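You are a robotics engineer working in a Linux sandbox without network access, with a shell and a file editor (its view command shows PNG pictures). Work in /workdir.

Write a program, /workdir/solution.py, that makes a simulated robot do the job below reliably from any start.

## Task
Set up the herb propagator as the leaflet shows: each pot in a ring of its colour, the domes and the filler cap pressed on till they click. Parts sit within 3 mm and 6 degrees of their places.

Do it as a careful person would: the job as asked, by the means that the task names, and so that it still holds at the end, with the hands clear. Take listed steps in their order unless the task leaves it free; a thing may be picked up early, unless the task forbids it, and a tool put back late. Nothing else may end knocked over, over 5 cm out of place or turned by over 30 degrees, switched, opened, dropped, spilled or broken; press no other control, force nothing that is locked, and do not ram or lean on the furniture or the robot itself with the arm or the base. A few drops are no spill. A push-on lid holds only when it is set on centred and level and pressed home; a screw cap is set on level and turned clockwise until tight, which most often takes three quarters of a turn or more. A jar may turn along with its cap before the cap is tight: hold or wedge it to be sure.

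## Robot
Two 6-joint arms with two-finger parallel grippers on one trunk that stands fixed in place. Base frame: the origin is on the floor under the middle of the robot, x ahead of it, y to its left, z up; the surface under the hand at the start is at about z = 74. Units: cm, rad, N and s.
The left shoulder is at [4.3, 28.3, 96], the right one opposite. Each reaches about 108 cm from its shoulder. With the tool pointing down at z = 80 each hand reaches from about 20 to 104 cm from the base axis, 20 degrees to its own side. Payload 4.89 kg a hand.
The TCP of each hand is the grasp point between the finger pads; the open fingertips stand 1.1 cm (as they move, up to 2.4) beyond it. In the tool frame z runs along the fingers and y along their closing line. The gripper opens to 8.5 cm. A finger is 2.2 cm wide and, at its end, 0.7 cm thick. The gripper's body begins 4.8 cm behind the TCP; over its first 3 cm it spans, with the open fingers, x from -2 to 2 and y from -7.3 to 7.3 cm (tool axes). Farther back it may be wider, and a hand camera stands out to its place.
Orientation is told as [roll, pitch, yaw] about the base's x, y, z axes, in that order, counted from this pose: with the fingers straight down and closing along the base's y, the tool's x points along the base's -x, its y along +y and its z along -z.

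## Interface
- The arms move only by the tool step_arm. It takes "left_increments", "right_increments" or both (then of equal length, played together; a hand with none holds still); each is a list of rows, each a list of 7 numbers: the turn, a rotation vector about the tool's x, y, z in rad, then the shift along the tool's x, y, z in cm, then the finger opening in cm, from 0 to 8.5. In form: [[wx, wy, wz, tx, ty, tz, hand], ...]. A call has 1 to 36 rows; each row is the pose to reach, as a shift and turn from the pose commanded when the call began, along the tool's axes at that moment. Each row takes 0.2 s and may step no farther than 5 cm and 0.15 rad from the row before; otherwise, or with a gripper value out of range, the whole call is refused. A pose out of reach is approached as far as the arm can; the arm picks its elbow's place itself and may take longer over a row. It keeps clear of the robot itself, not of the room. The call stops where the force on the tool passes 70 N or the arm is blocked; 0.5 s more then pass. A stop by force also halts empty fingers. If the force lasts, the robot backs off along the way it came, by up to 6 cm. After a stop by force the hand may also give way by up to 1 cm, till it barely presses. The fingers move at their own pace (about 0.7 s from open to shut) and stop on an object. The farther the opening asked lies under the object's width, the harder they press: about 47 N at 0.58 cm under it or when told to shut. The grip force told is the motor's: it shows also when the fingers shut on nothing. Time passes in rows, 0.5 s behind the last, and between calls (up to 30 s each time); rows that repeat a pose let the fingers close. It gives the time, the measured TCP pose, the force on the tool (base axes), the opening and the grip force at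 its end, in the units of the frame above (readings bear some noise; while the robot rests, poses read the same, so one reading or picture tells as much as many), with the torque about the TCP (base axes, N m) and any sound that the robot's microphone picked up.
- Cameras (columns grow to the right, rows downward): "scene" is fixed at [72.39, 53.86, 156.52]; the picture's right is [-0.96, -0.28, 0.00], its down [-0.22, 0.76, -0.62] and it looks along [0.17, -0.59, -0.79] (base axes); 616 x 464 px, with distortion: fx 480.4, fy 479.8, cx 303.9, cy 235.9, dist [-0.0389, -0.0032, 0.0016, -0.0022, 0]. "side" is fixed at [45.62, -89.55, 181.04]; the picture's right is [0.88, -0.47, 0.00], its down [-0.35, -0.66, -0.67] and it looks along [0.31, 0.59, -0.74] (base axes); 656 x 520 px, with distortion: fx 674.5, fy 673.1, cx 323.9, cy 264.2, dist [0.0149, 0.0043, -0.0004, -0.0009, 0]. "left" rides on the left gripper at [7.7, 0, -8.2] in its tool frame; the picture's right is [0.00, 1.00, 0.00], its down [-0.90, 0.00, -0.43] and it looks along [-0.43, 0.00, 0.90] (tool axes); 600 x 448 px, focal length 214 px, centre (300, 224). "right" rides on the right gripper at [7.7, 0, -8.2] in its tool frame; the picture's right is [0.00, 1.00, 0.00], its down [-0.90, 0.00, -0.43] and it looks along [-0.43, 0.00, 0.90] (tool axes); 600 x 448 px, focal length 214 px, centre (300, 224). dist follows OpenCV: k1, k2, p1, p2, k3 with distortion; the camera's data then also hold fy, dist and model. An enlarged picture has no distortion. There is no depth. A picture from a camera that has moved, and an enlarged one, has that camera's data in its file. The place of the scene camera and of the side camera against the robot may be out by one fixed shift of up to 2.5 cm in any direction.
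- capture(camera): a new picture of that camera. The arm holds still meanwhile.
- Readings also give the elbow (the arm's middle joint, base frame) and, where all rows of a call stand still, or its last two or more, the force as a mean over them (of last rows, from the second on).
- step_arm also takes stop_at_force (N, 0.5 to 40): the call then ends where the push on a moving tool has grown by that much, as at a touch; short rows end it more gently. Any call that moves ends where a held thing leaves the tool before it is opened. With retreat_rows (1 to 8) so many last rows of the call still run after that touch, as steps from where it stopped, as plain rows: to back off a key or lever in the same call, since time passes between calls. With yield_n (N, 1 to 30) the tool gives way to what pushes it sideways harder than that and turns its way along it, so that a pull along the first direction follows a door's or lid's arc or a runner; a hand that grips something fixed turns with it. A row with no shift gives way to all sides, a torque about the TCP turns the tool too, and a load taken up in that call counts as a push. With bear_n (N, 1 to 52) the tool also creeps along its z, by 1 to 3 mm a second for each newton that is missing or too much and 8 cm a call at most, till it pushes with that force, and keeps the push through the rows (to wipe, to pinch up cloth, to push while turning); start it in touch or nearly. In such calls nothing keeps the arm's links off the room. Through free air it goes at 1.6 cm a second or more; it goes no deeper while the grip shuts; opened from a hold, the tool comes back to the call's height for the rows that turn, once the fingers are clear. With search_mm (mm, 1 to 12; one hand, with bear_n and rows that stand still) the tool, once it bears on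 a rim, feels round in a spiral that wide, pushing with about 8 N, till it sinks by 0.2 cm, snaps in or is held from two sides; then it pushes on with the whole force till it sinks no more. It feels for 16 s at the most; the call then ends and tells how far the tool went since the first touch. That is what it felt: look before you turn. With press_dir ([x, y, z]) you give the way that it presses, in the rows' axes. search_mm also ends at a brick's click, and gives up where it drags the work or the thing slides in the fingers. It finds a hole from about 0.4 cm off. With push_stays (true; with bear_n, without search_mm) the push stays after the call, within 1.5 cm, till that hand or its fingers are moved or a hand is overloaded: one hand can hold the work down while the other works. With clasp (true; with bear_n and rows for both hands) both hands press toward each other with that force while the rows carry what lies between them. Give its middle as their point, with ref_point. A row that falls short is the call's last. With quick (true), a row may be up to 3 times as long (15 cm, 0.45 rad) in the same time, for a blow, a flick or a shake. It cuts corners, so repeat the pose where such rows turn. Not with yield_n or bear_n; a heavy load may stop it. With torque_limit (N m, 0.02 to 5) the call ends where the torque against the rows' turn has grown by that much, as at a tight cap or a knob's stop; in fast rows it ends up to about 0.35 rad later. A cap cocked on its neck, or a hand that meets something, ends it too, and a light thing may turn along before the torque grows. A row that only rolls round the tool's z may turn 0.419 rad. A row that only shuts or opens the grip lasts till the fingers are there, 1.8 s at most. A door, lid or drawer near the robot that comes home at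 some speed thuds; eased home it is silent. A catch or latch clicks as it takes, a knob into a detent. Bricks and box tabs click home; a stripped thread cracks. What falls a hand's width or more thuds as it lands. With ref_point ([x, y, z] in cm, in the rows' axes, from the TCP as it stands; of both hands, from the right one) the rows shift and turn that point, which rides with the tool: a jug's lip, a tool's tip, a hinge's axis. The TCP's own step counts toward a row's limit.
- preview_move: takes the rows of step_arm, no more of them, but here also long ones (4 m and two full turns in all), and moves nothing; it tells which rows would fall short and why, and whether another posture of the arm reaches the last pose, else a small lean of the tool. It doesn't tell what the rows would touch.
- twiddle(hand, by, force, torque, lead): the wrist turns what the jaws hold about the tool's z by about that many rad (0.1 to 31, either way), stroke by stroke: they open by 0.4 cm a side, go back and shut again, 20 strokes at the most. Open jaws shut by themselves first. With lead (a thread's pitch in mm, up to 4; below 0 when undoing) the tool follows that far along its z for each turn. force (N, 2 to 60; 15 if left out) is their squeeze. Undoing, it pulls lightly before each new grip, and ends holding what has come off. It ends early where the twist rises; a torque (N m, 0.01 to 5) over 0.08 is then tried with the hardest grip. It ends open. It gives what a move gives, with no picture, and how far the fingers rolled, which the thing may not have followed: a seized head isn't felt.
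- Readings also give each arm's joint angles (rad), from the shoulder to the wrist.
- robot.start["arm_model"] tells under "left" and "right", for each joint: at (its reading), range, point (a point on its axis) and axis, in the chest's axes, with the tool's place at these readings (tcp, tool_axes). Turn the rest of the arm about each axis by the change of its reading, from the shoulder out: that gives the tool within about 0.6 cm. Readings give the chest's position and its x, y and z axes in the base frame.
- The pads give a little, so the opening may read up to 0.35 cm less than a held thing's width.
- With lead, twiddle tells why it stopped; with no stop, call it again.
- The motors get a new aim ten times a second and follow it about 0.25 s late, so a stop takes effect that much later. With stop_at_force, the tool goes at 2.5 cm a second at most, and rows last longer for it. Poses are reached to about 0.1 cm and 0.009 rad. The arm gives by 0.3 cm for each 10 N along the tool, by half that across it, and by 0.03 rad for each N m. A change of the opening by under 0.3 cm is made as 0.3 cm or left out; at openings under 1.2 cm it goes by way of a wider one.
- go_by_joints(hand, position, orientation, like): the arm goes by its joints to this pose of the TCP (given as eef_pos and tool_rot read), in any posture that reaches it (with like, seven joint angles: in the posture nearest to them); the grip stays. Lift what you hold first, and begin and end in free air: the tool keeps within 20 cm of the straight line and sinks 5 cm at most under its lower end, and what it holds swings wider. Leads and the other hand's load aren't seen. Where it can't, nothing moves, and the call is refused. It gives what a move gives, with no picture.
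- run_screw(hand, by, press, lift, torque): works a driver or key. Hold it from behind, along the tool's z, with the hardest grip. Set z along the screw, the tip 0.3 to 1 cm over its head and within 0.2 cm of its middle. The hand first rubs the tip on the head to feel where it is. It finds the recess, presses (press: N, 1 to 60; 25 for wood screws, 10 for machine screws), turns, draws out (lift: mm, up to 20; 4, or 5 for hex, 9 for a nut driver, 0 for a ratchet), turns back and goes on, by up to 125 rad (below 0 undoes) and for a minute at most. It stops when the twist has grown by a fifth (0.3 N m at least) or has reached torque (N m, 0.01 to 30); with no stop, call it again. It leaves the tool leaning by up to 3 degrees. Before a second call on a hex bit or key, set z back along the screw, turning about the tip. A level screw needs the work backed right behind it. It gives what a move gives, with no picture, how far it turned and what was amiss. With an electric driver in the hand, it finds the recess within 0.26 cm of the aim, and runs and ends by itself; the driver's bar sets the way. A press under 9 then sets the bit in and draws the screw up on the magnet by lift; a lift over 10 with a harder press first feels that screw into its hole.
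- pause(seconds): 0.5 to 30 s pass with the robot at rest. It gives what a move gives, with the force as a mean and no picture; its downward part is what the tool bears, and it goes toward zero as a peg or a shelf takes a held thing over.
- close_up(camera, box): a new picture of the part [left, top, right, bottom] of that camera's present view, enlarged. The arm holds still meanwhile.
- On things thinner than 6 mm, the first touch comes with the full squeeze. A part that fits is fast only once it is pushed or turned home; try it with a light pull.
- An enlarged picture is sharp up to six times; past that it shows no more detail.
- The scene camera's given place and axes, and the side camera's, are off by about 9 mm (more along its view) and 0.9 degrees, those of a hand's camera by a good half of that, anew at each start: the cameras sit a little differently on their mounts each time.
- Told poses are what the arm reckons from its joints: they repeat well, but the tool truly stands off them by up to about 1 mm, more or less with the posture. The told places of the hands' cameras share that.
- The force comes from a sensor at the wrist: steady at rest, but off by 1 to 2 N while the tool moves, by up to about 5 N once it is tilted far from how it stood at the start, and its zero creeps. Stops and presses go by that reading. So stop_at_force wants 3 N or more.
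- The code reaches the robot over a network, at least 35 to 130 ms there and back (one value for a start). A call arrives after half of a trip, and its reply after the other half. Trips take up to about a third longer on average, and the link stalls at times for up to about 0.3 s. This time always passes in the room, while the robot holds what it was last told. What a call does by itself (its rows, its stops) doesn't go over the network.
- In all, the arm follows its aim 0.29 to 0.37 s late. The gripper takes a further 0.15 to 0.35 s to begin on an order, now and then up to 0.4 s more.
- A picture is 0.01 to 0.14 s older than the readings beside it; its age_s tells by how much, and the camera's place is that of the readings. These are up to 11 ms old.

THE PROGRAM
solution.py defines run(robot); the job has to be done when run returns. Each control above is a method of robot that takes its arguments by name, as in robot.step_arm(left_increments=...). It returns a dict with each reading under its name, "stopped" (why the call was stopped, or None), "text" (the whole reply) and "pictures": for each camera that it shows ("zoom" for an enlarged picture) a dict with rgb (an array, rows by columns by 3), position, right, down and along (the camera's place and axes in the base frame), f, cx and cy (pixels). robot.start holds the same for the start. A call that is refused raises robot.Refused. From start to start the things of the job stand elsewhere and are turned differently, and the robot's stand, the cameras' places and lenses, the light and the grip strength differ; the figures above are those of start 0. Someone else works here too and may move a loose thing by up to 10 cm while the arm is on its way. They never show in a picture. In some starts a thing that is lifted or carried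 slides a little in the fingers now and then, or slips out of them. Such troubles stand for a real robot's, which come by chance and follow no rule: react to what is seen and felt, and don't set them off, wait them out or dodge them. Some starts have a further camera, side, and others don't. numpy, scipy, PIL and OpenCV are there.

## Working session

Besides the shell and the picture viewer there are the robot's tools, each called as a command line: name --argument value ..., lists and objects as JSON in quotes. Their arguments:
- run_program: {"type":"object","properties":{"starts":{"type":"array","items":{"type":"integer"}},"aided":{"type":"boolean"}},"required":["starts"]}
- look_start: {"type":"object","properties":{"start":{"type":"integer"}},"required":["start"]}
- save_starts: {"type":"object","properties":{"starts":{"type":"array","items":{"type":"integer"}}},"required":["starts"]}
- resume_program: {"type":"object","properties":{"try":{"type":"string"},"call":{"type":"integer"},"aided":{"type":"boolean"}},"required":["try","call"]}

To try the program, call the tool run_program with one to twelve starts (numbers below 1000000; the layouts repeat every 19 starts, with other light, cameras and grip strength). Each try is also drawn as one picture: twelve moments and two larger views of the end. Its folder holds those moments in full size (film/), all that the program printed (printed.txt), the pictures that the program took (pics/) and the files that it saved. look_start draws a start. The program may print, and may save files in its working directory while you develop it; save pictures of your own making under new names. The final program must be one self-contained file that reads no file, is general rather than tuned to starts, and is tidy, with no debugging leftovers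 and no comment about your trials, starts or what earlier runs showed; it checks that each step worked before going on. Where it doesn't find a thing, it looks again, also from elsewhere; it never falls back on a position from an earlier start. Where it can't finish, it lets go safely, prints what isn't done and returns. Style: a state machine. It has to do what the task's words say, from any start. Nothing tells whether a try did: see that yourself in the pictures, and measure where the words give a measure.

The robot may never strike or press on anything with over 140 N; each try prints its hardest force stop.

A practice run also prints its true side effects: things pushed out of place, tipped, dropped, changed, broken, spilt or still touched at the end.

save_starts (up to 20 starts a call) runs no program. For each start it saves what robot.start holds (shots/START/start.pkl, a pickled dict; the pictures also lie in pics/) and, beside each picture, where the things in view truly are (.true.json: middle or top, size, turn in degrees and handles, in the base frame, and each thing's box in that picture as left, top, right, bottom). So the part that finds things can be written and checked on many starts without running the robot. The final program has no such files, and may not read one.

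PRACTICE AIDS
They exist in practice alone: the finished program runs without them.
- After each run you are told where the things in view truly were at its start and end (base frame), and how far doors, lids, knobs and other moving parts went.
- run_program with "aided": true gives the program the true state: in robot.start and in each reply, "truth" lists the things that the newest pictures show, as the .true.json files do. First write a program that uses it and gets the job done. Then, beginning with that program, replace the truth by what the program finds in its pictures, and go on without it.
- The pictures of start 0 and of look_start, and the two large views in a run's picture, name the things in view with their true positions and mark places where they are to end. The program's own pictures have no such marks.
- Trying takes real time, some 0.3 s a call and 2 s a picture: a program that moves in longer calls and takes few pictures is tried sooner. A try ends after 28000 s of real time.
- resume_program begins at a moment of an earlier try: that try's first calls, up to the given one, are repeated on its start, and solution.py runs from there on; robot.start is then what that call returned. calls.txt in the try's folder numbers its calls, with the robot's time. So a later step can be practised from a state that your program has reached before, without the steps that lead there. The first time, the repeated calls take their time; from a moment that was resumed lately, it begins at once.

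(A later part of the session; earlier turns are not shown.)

View /workdir/v/a.png

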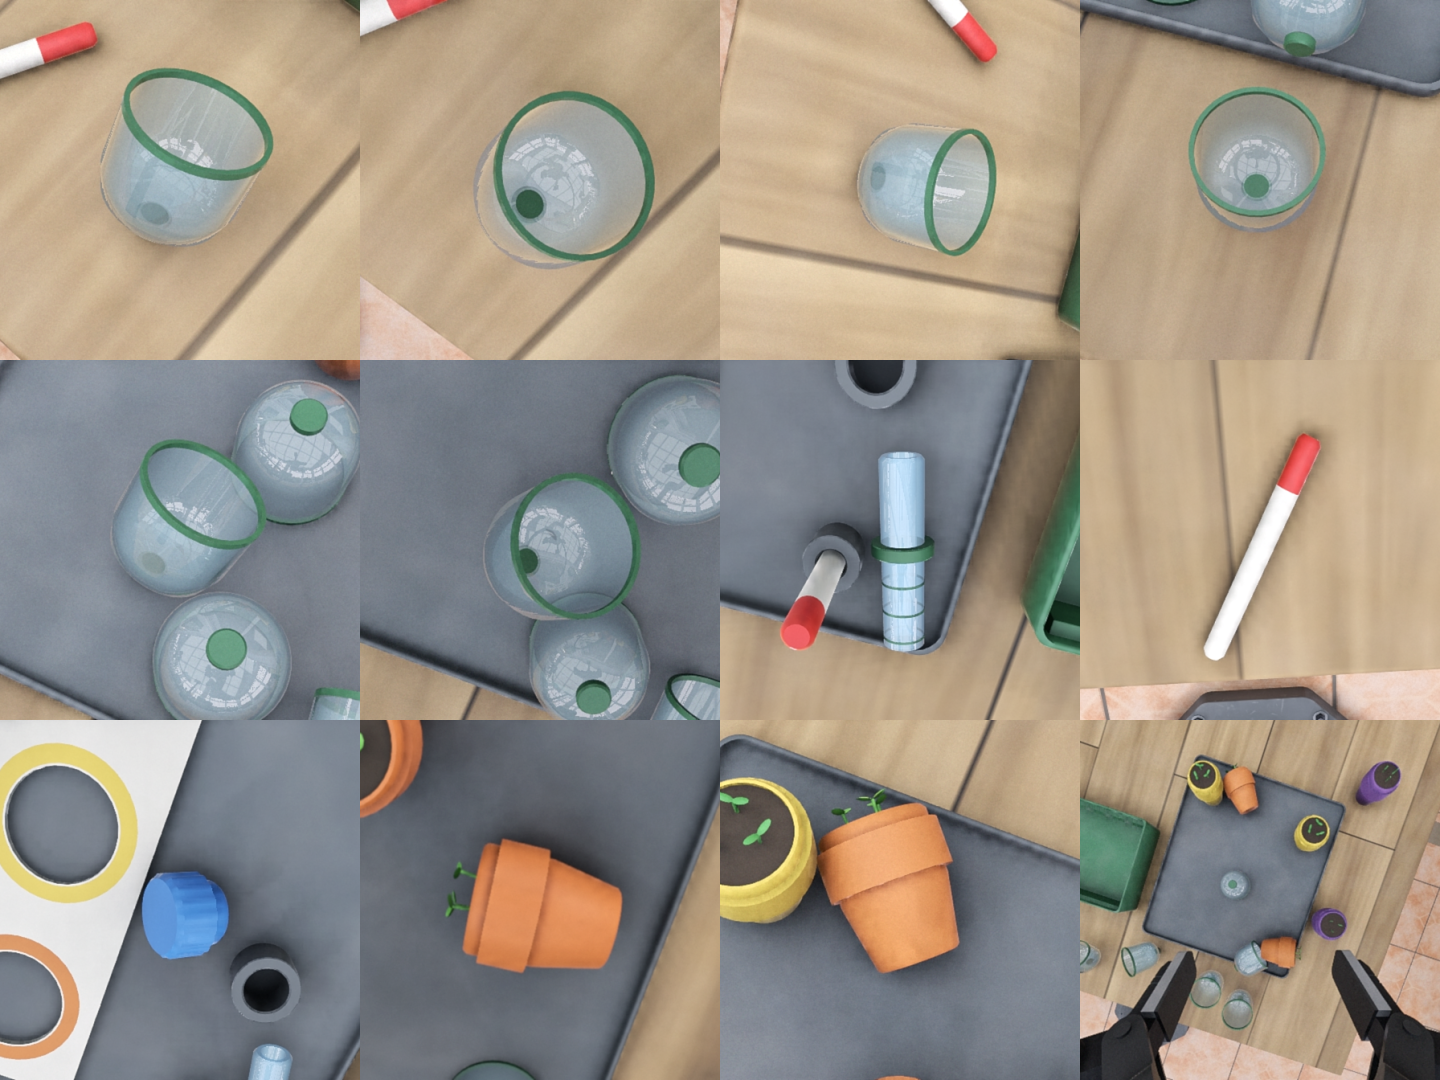

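```bash
cd /workdir && cat build.sh && wc -l src/*.py && cat src/a_vision.py
```

```text
#!/bin/sh
# build.sh [dev]
cd /workdir; cat src/a_vision.py src/b_arm.py src/c_job.py > solution.py
[ "$1" = dev ] && cat src/dev.py >> solution.py
python -m py_compile solution.py; wc -l solution.py
  593 src/a_vision.py
  222 src/b_arm.py
  508 src/c_job.py
   70 src/dev.py
   16 src/exp_lib.py
 1409 total
"""Set up the herb propagator in the leaflet's order.

Deck into the trough, filler cap, six pots, six domes, gauge tube, float. The hand cameras
are calibrated on the deck's rings, and every part is found by fitting its outlines to
pictures: where it stands, how it sits in the fingers, and where it has ended up.
Units are cm, rad and N.
"""
import re
from collections import Counter
from dataclasses import dataclass, field
from functools import lru_cache

import cv2
import numpy as np
from scipy import ndimage
from scipy.spatial.transform import Rotation

UP = np.array([0.0, 0.0, 1.0])
TOOL_DOWN = np.diag([-1.0, 1.0, -1.0])
TABLE_ABOUT = 74.0
TRAY_HEIGHT = 0.4


# ---------------------------------------------------------------- geometry

def unit(vector):
    return vector / np.linalg.norm(vector, axis=-1, keepdims=True)


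def wrap(angle):
    return (angle + np.pi) % (2 * np.pi) - np.pi


def ramp(value, zero, one):
    return np.clip((value - zero) / (one - zero), 0, 1)


def turn(vector):
    return Rotation.from_rotvec(vector).as_matrix()


def turn_vector(matrix):
    return Rotation.from_matrix(matrix).as_rotvec()


def tool_axes(roll_pitch_yaw):
    return Rotation.from_euler("xyz", roll_pitch_yaw).as_matrix() @ TOOL_DOWN


def tilted_axes(about_x, about_y, spin):
    return turn([about_x, about_y, 0]) @ turn(spin * UP) @ TOOL_DOWN


def axes_along(axis):
    """Axes with the given z and a level y."""
    level = np.cross(UP, axis)
    level = unit(level) if np.linalg.norm(level) > 1e-6 else np.array([0.0, 1.0, 0.0])
    return np.column_stack([np.cross(level, axis), level, axis])


@dataclass
class Pose:
    at: np.ndarray
    axes: np.ndarray = field(default_factory=lambda: np.eye(3))

    def __matmul__(self, other):
        return Pose(self.point(other.at), self.axes @ other.axes)

    def point(self, local):
        return np.asarray(local, float) @ self.axes.T + self.at

    def local(self, point):
        return (point - self.at) @ self.axes

    def inverse(self):
        return Pose(-self.at @ self.axes, self.axes.T)

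    def shifted(self, shift):
        return Pose(self.at + shift, self.axes)

    @property
    def axis(self):
        return self.axes[:, 2]

    @property
    def lean(self):
        return np.arccos(np.clip(self.axes[2, 2], -1, 1))

    @property
    def yaw(self):
        return np.arctan2(self.axes[1, 0], self.axes[0, 0])


def place(x, y, z, yaw=0.0):
    return Pose(np.array([x, y, z], float), turn(yaw * UP))


@dataclass
class Solid:
    """A box, or a cylinder along its z, about the middle of its pose."""
    pose: Pose
    half: np.ndarray
    is_round: bool = False

    def placed(self, pose):
        return Solid(pose @ self.pose, self.half, self.is_round)

    @property
    def top(self):
        return self.pose.at[2] + np.abs(self.pose.axes[2]) @ self.half

    def distance(self, points):
        p = self.pose.local(points)
        if self.is_round:
            over = np.stack([np.hypot(p[..., 0], p[..., 1]), np.abs(p[..., 2])], -1) - self.half[1:]
        else:
            over = np.abs(p) - self.half
        return np.linalg.norm(np.maximum(over, 0), axis=-1) + np.minimum(over.max(-1), 0)

    def crossed(self, eye, points, margin=0.0, beyond=False):
        """Which sight lines pass through the solid before (or also beyond) their points."""
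        start, way, half = self.pose.local(eye), (points - eye) @ self.pose.axes + 1e-9, self.half + margin
        low, high = (-half - start) / way, (half - start) / way
        near, far = np.minimum(low, high).max(1), np.maximum(low, high).min(1)
        if self.is_round:
            square = (way[:, :2] ** 2).sum(1)
            middle = -(way[:, :2] @ start[:2]) / square
            spread = np.sqrt(np.maximum(middle ** 2 - (start[:2] @ start[:2] - half[0] ** 2) / square, 0))
            near, far = np.maximum(near, middle - spread), np.minimum(far, middle + spread)
        return (near < far) & (far > 0) & (beyond | (near < 1))

    def surface(self, spacing):
        """Points on the edges and faces."""
        counts = np.ceil(2 * self.half / spacing).astype(int) + 1
        if self.is_round:
            heights = np.linspace(-self.half[2], self.half[2], counts[2])
            points = lathe(*[(self.half[0], z) for z in heights], count=max(6, 3 * counts[0]))
        else:
            grid = np.stack(np.meshgrid(*[np.linspace(-1, 1, n) for n in counts]), -1).reshape(-1, 3)
            points = grid[np.abs(grid).max(1) == 1] * self.half
        return self.pose.point(points)


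def cylinder(radius, low, high, x=0.0, y=0.0):
    return Solid(place(x, y, (low + high) / 2), np.array([radius, radius, (high - low) / 2]), True)


def block(length, width, low, high, x=0.0, y=0.0):
    return Solid(place(x, y, (low + high) / 2), np.array([length, width, high - low]) / 2)


def lathe(*profile, x=0.0, y=0.0, count=72):
    angle = np.arange(count) * 2 * np.pi / count
    return np.vstack([np.column_stack([x + r * np.cos(angle), y + r * np.sin(angle), np.full(count, z)])
                      for r, z in profile])


def rounded_plate(length, width, radius, *heights):
    corner = lathe(*[(radius, z) for z in heights], count=26)
    return corner + np.sign(corner) * [length / 2 - radius, width / 2 - radius, 0]


# ---------------------------------------------------------------- the hand

CAMERA_SLANT = np.arcsin(0.43)
CAMERA_MOUNT = Pose(np.array([7.683, 0.0, -8.155]),
                    turn([0, -CAMERA_SLANT, 0]) @ np.array([[0.0, -1, 0], [1, 0, 0], [0, 0, 1]]))
PAD_HALF_WIDTH = 1.1


def fingertip(gap):
    """How far the fingertips stand beyond the TCP; they swing on a four-bar link."""
    return np.sqrt(5.75 ** 2 - (gap / 2 - 0.57) ** 2) - 3.3


def finger_solids(gap):
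    """The fingers, their links and the palm in the tool frame."""
    half, tip = gap / 2, fingertip(gap)
    elbow = (5.9 + 0.15 * half, -6.5 - 0.6 * half)
    links = [((half + 0.38, tip), (half + 0.38, tip - 3.8), 0.36, PAD_HALF_WIDTH),
             ((half + 0.7, tip - 0.9), (half + 0.95, tip - 3.8), 0.4, 0.8),
             ((half + 0.1, tip - 4.45), (half + 3.1, tip - 5.15), 0.65, 1.35),
             ((1.2, -8.2), (half + 0.8, tip - 3.95), 0.65, 1.95),
             ((half + 2.3, tip - 4.9), elbow, 0.6, 1.3),
             ((3.0, -8.35), elbow, 0.7, 1.3)]
    solids = [block(3.2, 4.8, -8.0, -4.8), block(6.6, 7.6, -14.0, -6.8)]
    for start, end, thick, wide in links:
        for side in (1, -1):
            a, b = np.array([0, side * start[0], start[1]]), np.array([0, side * end[0], end[1]])
            along = unit(b - a)
            axes = np.column_stack([[1, 0, 0], along, np.cross([1, 0, 0], along)])
            solids.append(Solid(Pose((a + b) / 2, axes), np.array([wide, np.linalg.norm(b - a) / 2, thick])))
    return solids


# ---------------------------------------------------------------- the parts

NEAR, FAR = -1, 1


@dataclass
class Outline:
    """The convex outline of some points, with the colours on its two sides.

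    It counts only where it lies clear of the solids in apart; a flat one shows from above
    only, and with side set, only on its half near to or far from the camera. worth is how
    much it speaks against the part when it doesn't show.
    """
    points: np.ndarray
    inside: str
    outside: str = None
    apart: tuple = ()
    flat: bool = False
    side: int = 0
    count: int = 48
    worth: float = 1.0


@dataclass
class Marks:
    """What gives a part away in a top view: (colour, weight, x, y) at one height, blurred."""
    height: float
    blur: float
    points: list
    yaws: tuple = (0.0,)


def ring_of(colour, weight, radius):
    return [(colour, weight / 8, x, y) for x, y, _ in lathe((radius, 0), count=8)]


def spot(colour, height, radius):
    return Marks(height, 0.25, ring_of(colour, 1, 0.6 * radius) + ring_of(colour, -1, 1.5 * radius + 0.9))


@dataclass(eq=False)
class Model:
    """A kind of part, with its z along its axis.

    band is the stretch of the axis that the pads may hold, width the part's width there and
    squeeze how much narrower the fingers are told to go. In its place it reaches down by
    depth into what takes it.
    """
    name: str
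    outlines: list
    solids: list
    marks: Marks
    band: tuple = (0.0, 0.0)
    width: float = 0.0
    squeeze: float = 1.0
    depth: float = 0.0
    grip_x: float = 0.0
    clicks: bool = False

    @property
    def points(self):
        return np.vstack([solid.surface(3.0) for solid in self.solids])

    @property
    def height(self):
        return self.points[:, 2].max()

    def placed(self, pose):
        return [solid.placed(pose) for solid in self.solids]


RINGS = [(colour, x, y) for colour, x in (("orange", -10.4), ("yellow", -2.8), ("purple", 4.8)) for y in (3.6, -3.6)]
FILL, LEVEL = (11.8, -3.6), (11.8, 3.6)
DECK_THICKNESS = 0.4
LEDGE_HEIGHT = 3.8


def trough_model():
    """The trough's frame is that of the deck on its ledges."""
    outline = Outline(rounded_plate(29.1, 15.1, 0.8, 0.1 - LEDGE_HEIGHT, 0.3), "green", count=200)
    walls = [block(29.2, 0.3, -LEDGE_HEIGHT, 0.4, y=y) for y in (7.45, -7.45)]
    walls += [block(0.3, 15.2, -LEDGE_HEIGHT, 0.4, x=x) for x in (14.45, -14.45)]
    marks = [("green", weight / 26, x, y) for weight, margin in ((1, -1.5), (-1, 2.5))
             for x, y, _ in rounded_plate(29.2 + 2 * margin, 15.2 + 2 * margin, 5.0, 0)]
    return Model("trough", [outline], walls, Marks(-1.5, 1.0, marks, np.radians(np.arange(-180, 0, 4))))


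def deck_model():
    knob = cylinder(1.0, 0, 2.5, x=1.0)
    outlines = [Outline(lathe((2.9, 0), x=x, y=y), colour, "pale", (knob,), True) for colour, x, y in RINGS]
    outlines += [Outline(lathe((radius, 0), x=x, y=y), "darker", "pale", (), True, NEAR, 24)
                 for radius, (x, y) in ((1.3, FILL), (0.9, LEVEL))]
    outlines.append(Outline(rounded_plate(28.4, 14.4, 0.5, 0.0), "lighter", None, (), True, FAR, 120))
    marks = [(colour, 2.5, x, y) for colour, x, y in RINGS]
    marks += [("pale", 0.2, x, y) for x, y in ((-6.6, 0), (1, 0), (8.6, 0), (12, 0), (9.2, 5.5), (9.2, -5.5))]
    return Model("deck", outlines, [block(28.4, 14.4, -DECK_THICKNESS, 0), knob],
                 Marks(0, 2.3, marks, np.radians(np.arange(-180, 180, 4))), (0.45, 2.4), 2.0, depth=0.8, grip_x=1.0)


def pot_model(colour):
    body, collar, neck = cylinder(1.9, 0, 3.0), cylinder(2.4, 3.0, 4.8), cylinder(2.1, 4.8, 5.4)
    outlines = [Outline(lathe((1.55, 0.0), (1.95, 3.0)), colour, apart=(collar,)),
                Outline(lathe((2.4, 3.0), (2.39, 4.76)), colour, apart=(body, neck), worth=0.5),
                Outline(lathe((2.15, 5.0), (2.0, 5.4)), colour, apart=(collar,)),
                Outline(lathe((1.9, 5.39)), "soil", colour, (), True, NEAR),
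                Outline(lathe((1.9, 5.26)), "soil", colour, (), True, FAR)]
    marks = Marks(5.2, 0.25, ring_of(colour, 1.2, 2.15) + ring_of("soil", 1, 1.3) + ring_of(colour, -0.5, 4.0))
    return Model(colour + " pot", outlines, [body, collar, neck, cylinder(1.5, 5.4, 6.6)], marks, (3.25, 4.8), 4.8, 0.3, 3.0)


def dome_model():
    wall, top, knob = cylinder(2.4, 0.3, 3.0), cylinder(1.8, 3.0, 4.2), cylinder(0.62, 4.2, 4.8)
    outlines = [Outline(lathe((0.64, 4.4), (0.64, 4.75), (0.6, 4.8)), "green"),
                Outline(lathe((2.39, 0.0), (2.39, 0.27)), "green", apart=(wall, top), count=72, worth=0.15)]
    return Model("dome", outlines, [cylinder(2.45, 0, 3.0), top, knob], spot("green", 4.7, 0.62),
                 (0.65, 2.7), 4.85, 0.4, 0.6, clicks=True)


def cap_model():
    plug, head = cylinder(1.17, 0, 0.8), cylinder(1.6, 0.8, 2.4)
    outlines = [Outline(lathe((1.59, 0.8), (1.59, 2.1), (1.4, 2.4)), "blue", apart=(plug,), count=72),
                Outline(lathe((1.17, 0.0), (1.17, 0.8)), "blue", apart=(head,))]
    return Model("filler cap", outlines, [plug, head], spot("blue", 2.0, 1.5), (1.1, 2.35), 3.2, depth=0.8, clicks=True)


def tube_model():
    lower, flange, upper = cylinder(0.83, 0, 3.2), cylinder(1.25, 3.2, 3.65), cylinder(0.83, 3.65, 7.6)
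    outlines = [Outline(lathe((1.25, 3.2), (1.25, 3.7)), "green", apart=(upper,)),
                Outline(lathe((0.85, 3.65), (0.85, 7.6)), "glass", apart=(flange,)),
                Outline(lathe((0.85, 0.0), (0.85, 3.2)), "glass", apart=(flange, upper))]
    marks = Marks(3.5, 0.25, ring_of("green", 1.4, 1.05) + ring_of("green", -1, 2.6))
    return Model("gauge tube", outlines, [lower, flange, upper], marks, (5.4, 7.5), 1.65, depth=3.2)


def float_model():
    shaft, tip = cylinder(0.5, 0, 7.9), cylinder(0.5, 7.9, 9.9)
    outlines = [Outline(lathe((0.48, 7.9), (0.48, 9.7), (0.36, 9.9)), "red"),
                Outline(lathe((0.48, 0.0), (0.48, 7.9)), "grey", apart=(tip,), count=72)]
    return Model("float", outlines, [shaft, tip], spot("red", 9.0, 0.5), (8.1, 9.75), 1.0, depth=7.8)


TROUGH, DECK, DOME, CAP, TUBE, FLOAT = trough_model(), deck_model(), dome_model(), cap_model(), tube_model(), float_model()
POTS = {colour: pot_model(colour) for colour in ("orange", "yellow", "purple")}


# ---------------------------------------------------------------- pictures

HUES = {"orange": (21, 14, 0.42), "yellow": (53, 11, 0.42), "purple": (272, 28, 0.25), "blue": (214, 16, 0.5),
        "green": (145, 27, 0.24), "red": (357, 13, 0.48), "glass": (205, 28, 0.12)}
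GAMMA = 2.2


def to_hsv(rgb):
    return cv2.cvtColor(np.ascontiguousarray(rgb, np.float32), cv2.COLOR_RGB2HSV)


def likeness(hsv, colour):
    """How well white-balanced pixels match a named colour, from 0 to 1."""
    hue, saturation, value = np.moveaxis(hsv, -1, 0)
    if colour == "pale":
        return ramp(saturation, 0.3, 0.15) * ramp(value, 0.35, 0.5)
    if colour == "grey":
        return ramp(saturation, 0.3, 0.15) * ramp(value, 0.25, 0.4)
    if colour == "soil":
        return ramp(value, 0.5, 0.38) * ramp(saturation, 0.68, 0.55)
    middle, spread, least = HUES[colour]
    off = np.abs((hue - middle + 180) % 360 - 180)
    return ramp(off, spread + 4, spread - 3) * ramp(saturation, least - 0.07, least + 0.07) * ramp(value, 0.07, 0.14)


def edge_likeness(inner, outer, outline):
    """How well pairs of pixels match the two sides of an outline."""
    a, b = to_hsv(inner), to_hsv(outer)
    if outline.inside == "darker":
        return ramp(a[..., 2] / (b[..., 2] + 1e-3), 0.9, 0.75) * likeness(b, outline.outside)
    if outline.inside == "lighter":
        return ramp(b[..., 2] / (a[..., 2] + 1e-3), 0.9, 0.75) * likeness(a, "pale")
    if outline.inside in ("grey", "glass"):
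        return likeness(a, outline.inside)
    beside = likeness(b, outline.outside) if outline.outside else 1 - likeness(b, outline.inside)
    return likeness(a, outline.inside) * beside


@dataclass
class Camera:
    """What has been learnt about a hand camera."""
    mount: Pose = field(default_factory=lambda: CAMERA_MOUNT)
    gain: np.ndarray = field(default_factory=lambda: np.ones(3, np.float32))
    calibrated: bool = False


class Picture:
    def __init__(self, shot, camera, gap):
        self.camera = camera
        self.pixels = shot["rgb"].astype(np.float32) / 255
        self.focal = shot["f"]
        self.centre = np.array([shot["cx"], shot["cy"]]) - 0.5
        self.size = np.array(self.pixels.shape[1::-1])
        told = Rotation.from_matrix(np.column_stack([shot["right"], shot["down"], shot["along"]])).as_matrix()
        self.tool = Pose(np.array(shot["position"], float), told) @ CAMERA_MOUNT.inverse()
        self.fingers = [solid.placed(self.tool) for solid in finger_solids(gap)]

    @property
    def eye(self):
        return self.tool @ self.camera.mount

    def project(self, points):
        p = self.eye.local(points)
        depth = np.maximum(p[:, 2], 0.1)
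        return self.centre + self.focal * p[:, :2] / depth[:, None], depth

    def sample(self, uv):
        uv = uv.astype(np.float32)
        return cv2.remap(self.pixels, uv[..., 0], uv[..., 1], cv2.INTER_LINEAR, borderMode=cv2.BORDER_REPLICATE) * self.camera.gain

    def shows(self, points, screens=()):
        uv, depth = self.project(points)
        seen = (depth > 1) & (uv > 3).all(1) & (uv < self.size - 4).all(1)
        eye = self.eye.at
        for solid in [*self.fingers, *screens]:
            seen[seen] = ~solid.crossed(eye, points[seen], 0.08)
        return seen


# ---------------------------------------------------------------- fitting outlines

@dataclass
class Edges:
    """Outline points (in the part's frame) with the edges that a picture shows for them."""
    picture: Picture
    points: np.ndarray
    normals: np.ndarray
    found: np.ndarray
    weights: np.ndarray
    outline: np.ndarray


def trace(picture, outline, pose):
    """Evenly spaced points of an outline as the picture sees it, with their outward normals."""
    uv, depth = picture.project(pose.point(outline.points))
    hull = cv2.convexHull(uv.astype(np.float32), returnPoints=False)[:, 0]
    first, second = hull, np.roll(hull, -1)
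    sides = uv[second] - uv[first]
    lengths = np.linalg.norm(sides, axis=1) + 1e-9
    ends = np.cumsum(lengths)
    along = (np.arange(outline.count) + 0.5) * ends[-1] / outline.count
    k = np.searchsorted(ends, along)
    share = 1 - (ends[k] - along) / lengths[k]
    share = share * depth[first[k]] / (share * depth[first[k]] + (1 - share) * depth[second[k]])
    points = outline.points[first[k]] * (1 - share[:, None]) + outline.points[second[k]] * share[:, None]
    normals = sides[k, ::-1] * [1, -1] / lengths[k, None]
    world, eye = pose.point(points), picture.eye.at
    keep = np.full(len(points), not outline.flat or (eye - world[0]) @ pose.axis > 0)
    for solid in outline.apart:
        keep &= ~solid.crossed(pose.local(eye), points, 0.03, beyond=True)
    if outline.side:
        rise = picture.project(world + 0.1 * pose.axis)[0] - picture.project(world)[0]
        keep &= outline.side * (rise * normals).sum(1) > 0
    return points[keep], normals[keep]


def find_edges(picture, uv, normals, outline, reach):
    """The best matching edge within reach (pixels) along each normal, and how well it matches."""
    step = max(0.5, reach / 20)
    side = max(2, int(round(2.0 / step)))
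    span = int(np.ceil(reach / step)) + side
    offsets = np.arange(-span, span + 1) * step
    line = uv[:, None] + offsets[None, :, None] * normals[:, None]
    across = (normals[:, ::-1] * [1, -1])[:, None]
    profile = sum(picture.sample(line + shift * across) for shift in (-1.2, 0, 1.2)) / 3
    inner, outer, middle = profile[:, :-2 * side], profile[:, 2 * side:], offsets[side:-side]
    contrast = np.linalg.norm(inner - outer, axis=2)
    match = edge_likeness(inner, outer, outline) * ramp(contrast, 0.03, 0.1)
    best = (match * np.sqrt(contrast) * np.exp(-0.5 * (middle / reach) ** 2)).argmax(1)
    rows, between, offset = np.arange(len(uv)), offsets[1:] - step / 2, middle[best]
    fall = np.maximum(-np.diff(np.einsum("nkc,nc->nk", profile ** GAMMA, (inner - outer)[rows, best])), 0) ** 2
    for _ in range(3):
        near = (fall + 1e-12) * np.exp(-0.5 * ((between - offset[:, None]) / (0.8 * side * step)) ** 2)
        offset = near @ between / near.sum(1)
    return uv + offset[:, None] * normals, match[rows, best]


def observe(picture, model, pose, reach, screens):
    traced = [trace(picture, outline, pose) for outline in model.outlines]
    points, normals = np.vstack([t[0] for t in traced]), np.vstack([t[1] for t in traced])
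    index = np.repeat(np.arange(len(traced)), [len(t[0]) for t in traced])
    seen = picture.shows(pose.point(points), screens)
    points, normals, index = points[seen], normals[seen], index[seen]
    uv, depth = picture.project(pose.point(points))
    weights = np.zeros(len(points))
    for k in np.unique(index):
        own = index == k
        pixels = np.clip(reach * picture.focal / depth[own].mean(), 2, 90)
        uv[own], weights[own] = find_edges(picture, uv[own], normals[own], model.outlines[k], pixels)
    return Edges(picture, points, normals, uv, weights, index)


def misfit(edges, pose):
    """Edge errors in pixels, their gradients by the points' places, and the points."""
    picture, world = edges.picture, pose.point(edges.points)
    uv, depth = picture.project(world)
    gradient = np.column_stack([picture.focal * edges.normals, -(edges.normals * (uv - picture.centre)).sum(1)])
    return ((uv - edges.found) * edges.normals).sum(1), gradient / depth[:, None] @ picture.eye.axes.T, world


@dataclass
class Fit:
    pose: Pose
    matched: np.ndarray
    seen: np.ndarray
    score: float


def fit(model, guess, pictures, slack, reach=0.6, screens=(), frame=None, camera=None):
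    """Move a part from its guessed pose till its outlines lie on the pictures' edges.

    slack is the guess's uncertainty along and about the axes of frame. With a camera given,
    its place on the hand is fitted too.
    """
    frame = np.eye(3) if frame is None else frame
    pivot = np.array([0, 0, sum(model.band) / 2])
    sigma = np.r_[slack, [1.0, 1.0, 1.0, 0.02, 0.02, 0.02] if camera else []]
    change, pose, mount = np.zeros(len(sigma)), guess, camera.mount if camera else None
    reaches = [reach] + [r for r in (1.0, 0.6, 0.35, 0.2, 0.12) if r < reach]
    for reach in reaches:
        views = [observe(picture, model, pose, reach, screens) for picture in pictures]
        for _ in range(4):
            normal, pull = np.diag(sigma ** -2.0), change / sigma ** 2
            for edges in views:
                error, gradient, world = misfit(edges, pose)
                columns = [gradient @ frame, np.cross(world - pose.point(pivot), gradient) @ frame]
                if camera:
                    tool, eye = edges.picture.tool, edges.picture.eye
                    columns += [-gradient @ tool.axes, -np.cross(world - eye.at, gradient) @ tool.axes]
                jacobian = np.hstack(columns)
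                scale = np.maximum(0.6, 0.25 * reach * np.linalg.norm(gradient, axis=1))
                weight = edges.weights / (1 + (error / scale) ** 2) / (3 * scale ** 2)
                normal += jacobian.T @ (jacobian * weight[:, None])
                pull += jacobian.T @ (error * weight)
            change -= np.linalg.solve(normal, pull)
            axes = turn(frame @ change[3:6]) @ guess.axes
            pose = Pose(guess.point(pivot) + frame @ change[:3] - axes @ pivot, axes)
            if camera:
                camera.mount = Pose(mount.at + change[6:9], turn(change[9:]) @ mount.axes)
    matched, seen = np.zeros((2, len(model.outlines)))
    for picture in pictures:
        edges = observe(picture, model, pose, 0.15, screens)
        error, gradient, _ = misfit(edges, pose)
        close = np.abs(error) < np.maximum(1.2, 0.07 * np.linalg.norm(gradient, axis=1))
        np.add.at(matched, edges.outline, close & (edges.weights > 0.3))
        np.add.at(seen, edges.outline, 1)
    worth = np.array([outline.worth for outline in model.outlines])
    return Fit(pose, matched, seen, matched @ worth / (seen @ worth + 6))


# ---------------------------------------------------------------- finding parts

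CELL = 0.25
WORK_AREA = np.stack(np.meshgrid(np.arange(56, 118, CELL), np.arange(-72, 72, CELL), indexing="ij"), -1)


def top_view(picture, height):
    """The work area's colours, were everything at the given height."""
    points = np.dstack([WORK_AREA, np.full(WORK_AREA.shape[:2], height)])
    uv, depth = picture.project(points.reshape(-1, 3))
    inside = (depth > 1) & (uv > 0).all(1) & (uv < picture.size).all(1)
    view = picture.sample(np.clip(uv, 0, 2000).reshape(WORK_AREA.shape))
    return to_hsv(view), inside.reshape(view.shape[:2])


def sightings(model, picture, height, count):
    """The poses, likeliest first, at which an upright part with its origin at that height may be."""
    marks = model.marks
    hsv, inside = top_view(picture, height + marks.height)
    maps = {colour: cv2.GaussianBlur(likeness(hsv, colour) * inside, (0, 0), marks.blur / CELL)
            for colour in {point[0] for point in marks.points}}
    best, best_yaw = np.zeros((2, *inside.shape), np.float32)
    for yaw in marks.yaws:
        sums, axes = dict.fromkeys(maps, 0), turn(yaw * UP)[:2, :2]
        for colour, weight, x, y in marks.points:
            sums[colour] += weight * np.roll(maps[colour], -np.round(axes @ [x, y] / CELL).astype(int), (0, 1))
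        score = np.clip(list(sums.values()), 0, 1.5).prod(0) ** (1 / len(sums))
        best_yaw[score > best] = yaw
        best = np.maximum(best, score)
    peaks = np.argwhere((best > 0.25) & (best == ndimage.maximum_filter(best, 11)))
    peaks = sorted(map(tuple, peaks), key=lambda cell: -best[cell])[:count]
    return [place(*WORK_AREA[cell], height, best_yaw[cell]) for cell in peaks]


def white_gain(picture, deck=None):
    """Gains that make the deck's white neutral or, till the deck is found, the palest things in view."""
    if deck is None:
        darkest = picture.pixels.min(2)
        white = picture.pixels[darkest >= np.percentile(darkest, 97)]
    else:
        points = deck.point([[x, y, 0] for x in (-13.6, -6.6, 8.6, 9.6, 13.6) for y in (-6.4, -5.8, -0.4, 0.4, 5.8, 6.4)])
        white = picture.sample(picture.project(points[picture.shows(points)])[0][None])[0] / picture.camera.gain
    return (0.92 / np.median(white, axis=0)).astype(np.float32)
```

```bash
cd /workdir && cat src/b_arm.py
```

```text
# ---------------------------------------------------------------- the arms

SIDE_OFFSET, WRIST_LINK, WRIST_TO_TCP, WRIST_RADIUS = 13.4, 10.0, 24.2, 4.6
FULL_STRETCH, ROLL_LIMIT = 81.6, 2.92
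FULLY_OPEN = 8.5
MOST_ROWS = 36


@dataclass
class Posture:
    """How an arm stands for a tool pose; joints are points along its wrist."""
    heading: float
    stretch: float
    roll: float
    joints: np.ndarray


class Arm:
    def __init__(self, robot, side):
        self.robot, self.side = robot, side
        self.base = np.add(robot.start["chest position"], robot.start["arm_model"][side]["point"][0])
        self.sign = np.sign(self.base[1])
        self.lens = robot.start["pictures"][side]
        self.camera = Camera()
        self.reading = robot.start
        self.opening = FULLY_OPEN
        self.clicked = False

    @property
    def pose(self):
        return Pose(np.array(self.reading[self.side + "_eef_pos"]), tool_axes(self.reading[self.side + "_tool_rot"]))

    @property
    def force(self):
        return np.array(self.reading[self.side + "_ft_force"])

    @property
    def gap(self):
        return self.reading[self.side + "_finger_gap"]

    def holds(self, model):
        return abs(self.gap - model.width) < 0.45 and self.reading[self.side + "_grip_force"] > 4

    def posture(self, pose):
        outer = pose.at - WRIST_TO_TCP * pose.axis
        x, y, _ = outer - self.base
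        heading = np.arctan2(y, x) + self.sign * np.arcsin(SIDE_OFFSET / max(np.hypot(x, y), SIDE_OFFSET))
        across = np.array([-np.sin(heading), np.cos(heading), 0.0])
        link = unit(np.cross(pose.axis, across))
        inner = outer - WRIST_LINK * link
        stretch = np.sqrt(((inner - self.base) ** 2).sum() - SIDE_OFFSET ** 2)
        joints = [outer, inner, inner - 2.4 * link] + [inner + self.sign * k * across for k in (6, 12, 17)]
        return Posture(heading, stretch, np.arctan2(link @ pose.axes[:, 1], -link @ pose.axes[:, 0]), np.array(joints))

    def angles(self, pose):
        """The tool's tilt about the base's x and y, and its spin counted the way round that the wrist can go."""
        posture, across = self.posture(pose), np.cross(pose.axis, UP)
        tilt = across * np.arccos(np.clip(-pose.axis[2], -1, 1)) / (np.linalg.norm(across) + 1e-12)
        spin, expected = Pose(pose.at, turn(-tilt) @ pose.axes @ TOOL_DOWN).yaw, posture.heading - posture.roll
        return np.array([tilt[0], tilt[1], expected + wrap(spin - expected)])

    def leg(self, start, goal, step):
        """The poses of a straight move that starts and ends gently."""
        first, last = self.angles(start), self.angles(goal)
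        angle = np.linalg.norm((last - first)[:2]) + abs((last - first)[2])
        length = max(np.linalg.norm(goal.at - start.at) / step, angle / 0.145)
        steps = np.r_[0.5, np.ones(max(int(np.ceil(length)) - 1, 0)), 0.5]
        return [Pose(start.at + share * (goal.at - start.at), tilted_axes(*(first + share * (last - first))))
                for share in np.cumsum(steps) / steps.sum()]

    def play(self, rows, **options):
        self.reading = self.robot.step_arm(**{self.side + "_increments": np.array(rows).tolist()}, **options)
        self.clicked |= bool(re.search("heard.*(snap|click)", self.reading["text"]))
        return not self.reading["stopped"]

    def move(self, *goals, opening=None, step=4.5, **options):
        """Go through the goals in turn; False if the hand was stopped on the way."""
        self.opening = self.opening if opening is None else opening
        while goals:
            start = self.pose
            legs = [self.leg(a, b, step) for a, b in zip((start, *goals), goals)]
            path = sum(legs, [])[:MOST_ROWS]
            rows = [[*turn_vector(start.axes.T @ pose.axes), *start.local(pose.at), self.opening] for pose in path]
            if not self.play(rows, **options):
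                return False
            if np.linalg.norm(self.pose.at - path[-1].at) > 1.5:
                return False
            goals = goals[(np.cumsum([len(leg) for leg in legs]) <= MOST_ROWS).sum():]
        return True

    def feel(self, *goals):
        """Go slowly and stop at a touch."""
        return self.move(*goals, step=0.45, stop_at_force=5)

    def rise(self, height):
        return self.move(self.pose.shifted(height * UP), step=2.5)

    def grip(self, opening):
        self.opening = opening
        self.play([[0, 0, 0, 0, 0, 0, opening]])

    def look(self, points=None):
        """A picture from the hand, enlarged round the points if any are given."""
        if points is None:
            return Picture(self.robot.capture(camera=self.side)["pictures"][self.side], self.camera, self.gap)
        size = np.array(self.lens["rgb"].shape[1::-1])
        ahead = (self.pose @ self.camera.mount).local(points)
        uv = size / 2 + self.lens["f"] * ahead[:, :2] / np.maximum(ahead[:, 2:], 1)
        half = size / 2 * np.clip(((np.ptp(uv, axis=0) + 24) / size).max(), 1 / 6, 1)
        middle = np.clip((uv.min(0) + uv.max(0)) / 2, half, size - half)
        box = np.round(np.r_[middle - half, middle + half]).astype(int).tolist()
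        return Picture(self.robot.close_up(camera=self.side, box=box)["pictures"]["zoom"], self.camera, self.gap)

    def vantage(self, target, distance, turned, pitch, roll=0.0):
        """A pose whose camera sees the target beyond the fingers, drawn in till it is within reach."""
        outward = unit((target - self.base) * [1, 1, 0])
        axes = tool_axes([roll, pitch, np.arctan2(outward[1], outward[0]) + 0.17 * self.sign + turned])
        sight = axes @ CAMERA_MOUNT.axes @ unit(np.array([0, -0.15, 1]))
        pose = Pose(target - distance * sight - axes @ CAMERA_MOUNT.at, axes)
        pose.at[2] = max(pose.at[2], TABLE_ABOUT + 17)
        while self.posture(pose).stretch > FULL_STRETCH - 2:
            pose = pose.shifted(-outward)
        return pose

    def rest_pose(self):
        turned = np.clip(-self.posture(self.pose).roll, -2.6, 2.6)
        return Pose(self.base + [48, 6 * self.sign, 9], tool_axes([0, 0, 0.4 * self.sign + turned]))


# ---------------------------------------------------------------- planning grips

SPINS = [place(0, 0, 0, spin) for spin in np.radians(np.arange(0, 360, 5))]
CAMERA_BEYOND_DECK = np.array([abs(spin.yaw + np.pi / 2) < 0.45 for spin in SPINS])
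PITCHES = (0.2, 0.3, 0.4, 0.5, 0.6, 0.7, 0.8, 0.9, 1.0)
FINGER_PLAY = 1.3
LEAST_ROOM, AMPLE_ROOM = 0.2, 1.3
TURN_COST = 0.08


@lru_cache
def hand_points(width, opening):
    """Points on the hand as it closes from an opening on a part's width."""
    fingers = np.vstack([solid.surface(0.55 if solid.half.min() < 0.5 else 1.2) for solid in finger_solids(opening)])
    body = [block(4.4, 6.0, -4.0, 0.2).placed(Pose(CAMERA_MOUNT.at, turn([0, -CAMERA_SLANT, 0]))), cylinder(4.6, -20, -12)]
    return np.vstack([fingers + (fingertip(width) - fingertip(opening)) * UP] + [solid.surface(1.3) for solid in body])


def pinch(model, pitch):
    """The tool's pose on a part's axis, the pads as far down their band as they may go."""
    axes = tool_axes([0, pitch, 0])
    height = model.band[0] + min(PAD_HALF_WIDTH * abs(np.sin(pitch)), 0.3 * np.ptp(model.band))
    return Pose(height * UP - fingertip(model.width) * axes[:, 2], axes)


def spin_costs(arm, anchor, tool, points, obstacles, floor):
    """For each spin of the tool about the anchor's axis: what it costs in room and reach, and the wrist's roll."""
    poses = [anchor @ spin @ tool for spin in SPINS]
    postures = [arm.posture(pose) for pose in poses]
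    rolls = np.array([posture.roll for posture in postures])
    stretch = np.array([max(posture.stretch, arm.posture(pose.shifted(10 * UP)).stretch)
                        for pose, posture in zip(poses, postures)])
    downward = np.array([pose.axis[2] < -0.5 for pose in poses])
    usable = np.flatnonzero((np.abs(rolls) < ROLL_LIMIT) & (stretch < FULL_STRETCH - 0.4) & downward)
    costs = np.full(len(SPINS), np.inf)
    if len(usable):
        cloud = np.array([np.vstack([poses[k].point(points), postures[k].joints]) for k in usable])
        girth = np.r_[np.zeros(len(points)), np.full(cloud.shape[1] - len(points), WRIST_RADIUS)]
        lowest = (cloud[..., 2] - girth).min(0)
        room = [(cloud[..., 2] - girth).min(1) - floor]
        for solid in obstacles:
            low = lowest < solid.top + AMPLE_ROOM
            if low.any():
                room.append((solid.distance(cloud[:, low]) - girth[low]).min(1))
        tight = (np.maximum(AMPLE_ROOM - np.array(room), 0) ** 2).sum(0) + 0.3 * ramp(stretch[usable], 78, FULL_STRETCH)
        costs[usable] = np.where(np.min(room, axis=0) > LEAST_ROOM, tight, np.inf)
    return costs, rolls


@dataclass
class Grip:
    """tool is the hand's pose in the part's frame, spin the turn that the part is given for its place."""
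    arm: Arm
    tool: Pose
    spin: Pose
    cost: float


def plan_grip(arm, model, start, goal, around_start, around_goal, floor):
    """The roomiest way for an arm to take a part from start to goal, or None."""
    points, handle = hand_points(model.width, model.width + FINGER_PLAY), place(model.grip_x, 0, 0)
    roll_now, best = arm.posture(arm.pose).roll, None
    for pitch in PITCHES + tuple(-pitch for pitch in PITCHES if start.lean > 0.5):
        slant, tool = 0.8 * abs(pitch) + 0.3 * (pitch < 0), pinch(model, pitch)
        if best and best.cost < slant:
            continue
        taking, take_rolls = spin_costs(arm, start @ handle, tool, points, around_start, floor)
        if np.isinf(taking).all():
            continue
        putting, put_rolls = spin_costs(arm, goal @ handle, tool, points, around_goal, floor)
        total = slant + (taking + TURN_COST * np.abs(take_rolls - roll_now))[:, None] + putting
        total += TURN_COST * np.abs(take_rolls[:, None] - put_rolls)
        if model is DECK:
            total[~np.diag(CAMERA_BEYOND_DECK)] = np.inf
        take, put = np.unravel_index(total.argmin(), total.shape)
        if total[take, put] < (best.cost if best else np.inf):
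            best = Grip(arm, handle @ SPINS[take] @ tool, SPINS[put] @ SPINS[take].inverse(), total[take, put])
    return best


def plan_press(arm, top, obstacles, floor):
    """The tool's pose with the lower edge of the shut fingertips on a point, or None."""
    roll_now, options = arm.posture(arm.pose).roll, []
    for pitch in PITCHES[:6]:
        axes = tool_axes([0, pitch, 0])
        tool = Pose(-axes @ [0.25 - PAD_HALF_WIDTH, 0, fingertip(0)], axes)
        costs, rolls = spin_costs(arm, Pose(top), tool, hand_points(0, 0), obstacles, floor)
        costs += 1.5 * pitch + 0.15 * np.abs(rolls - roll_now)
        options.append((costs.min(), Pose(top) @ SPINS[costs.argmin()] @ tool))
    cost, pose = min(options, key=lambda option: option[0])
    return pose if np.isfinite(cost) else None
```

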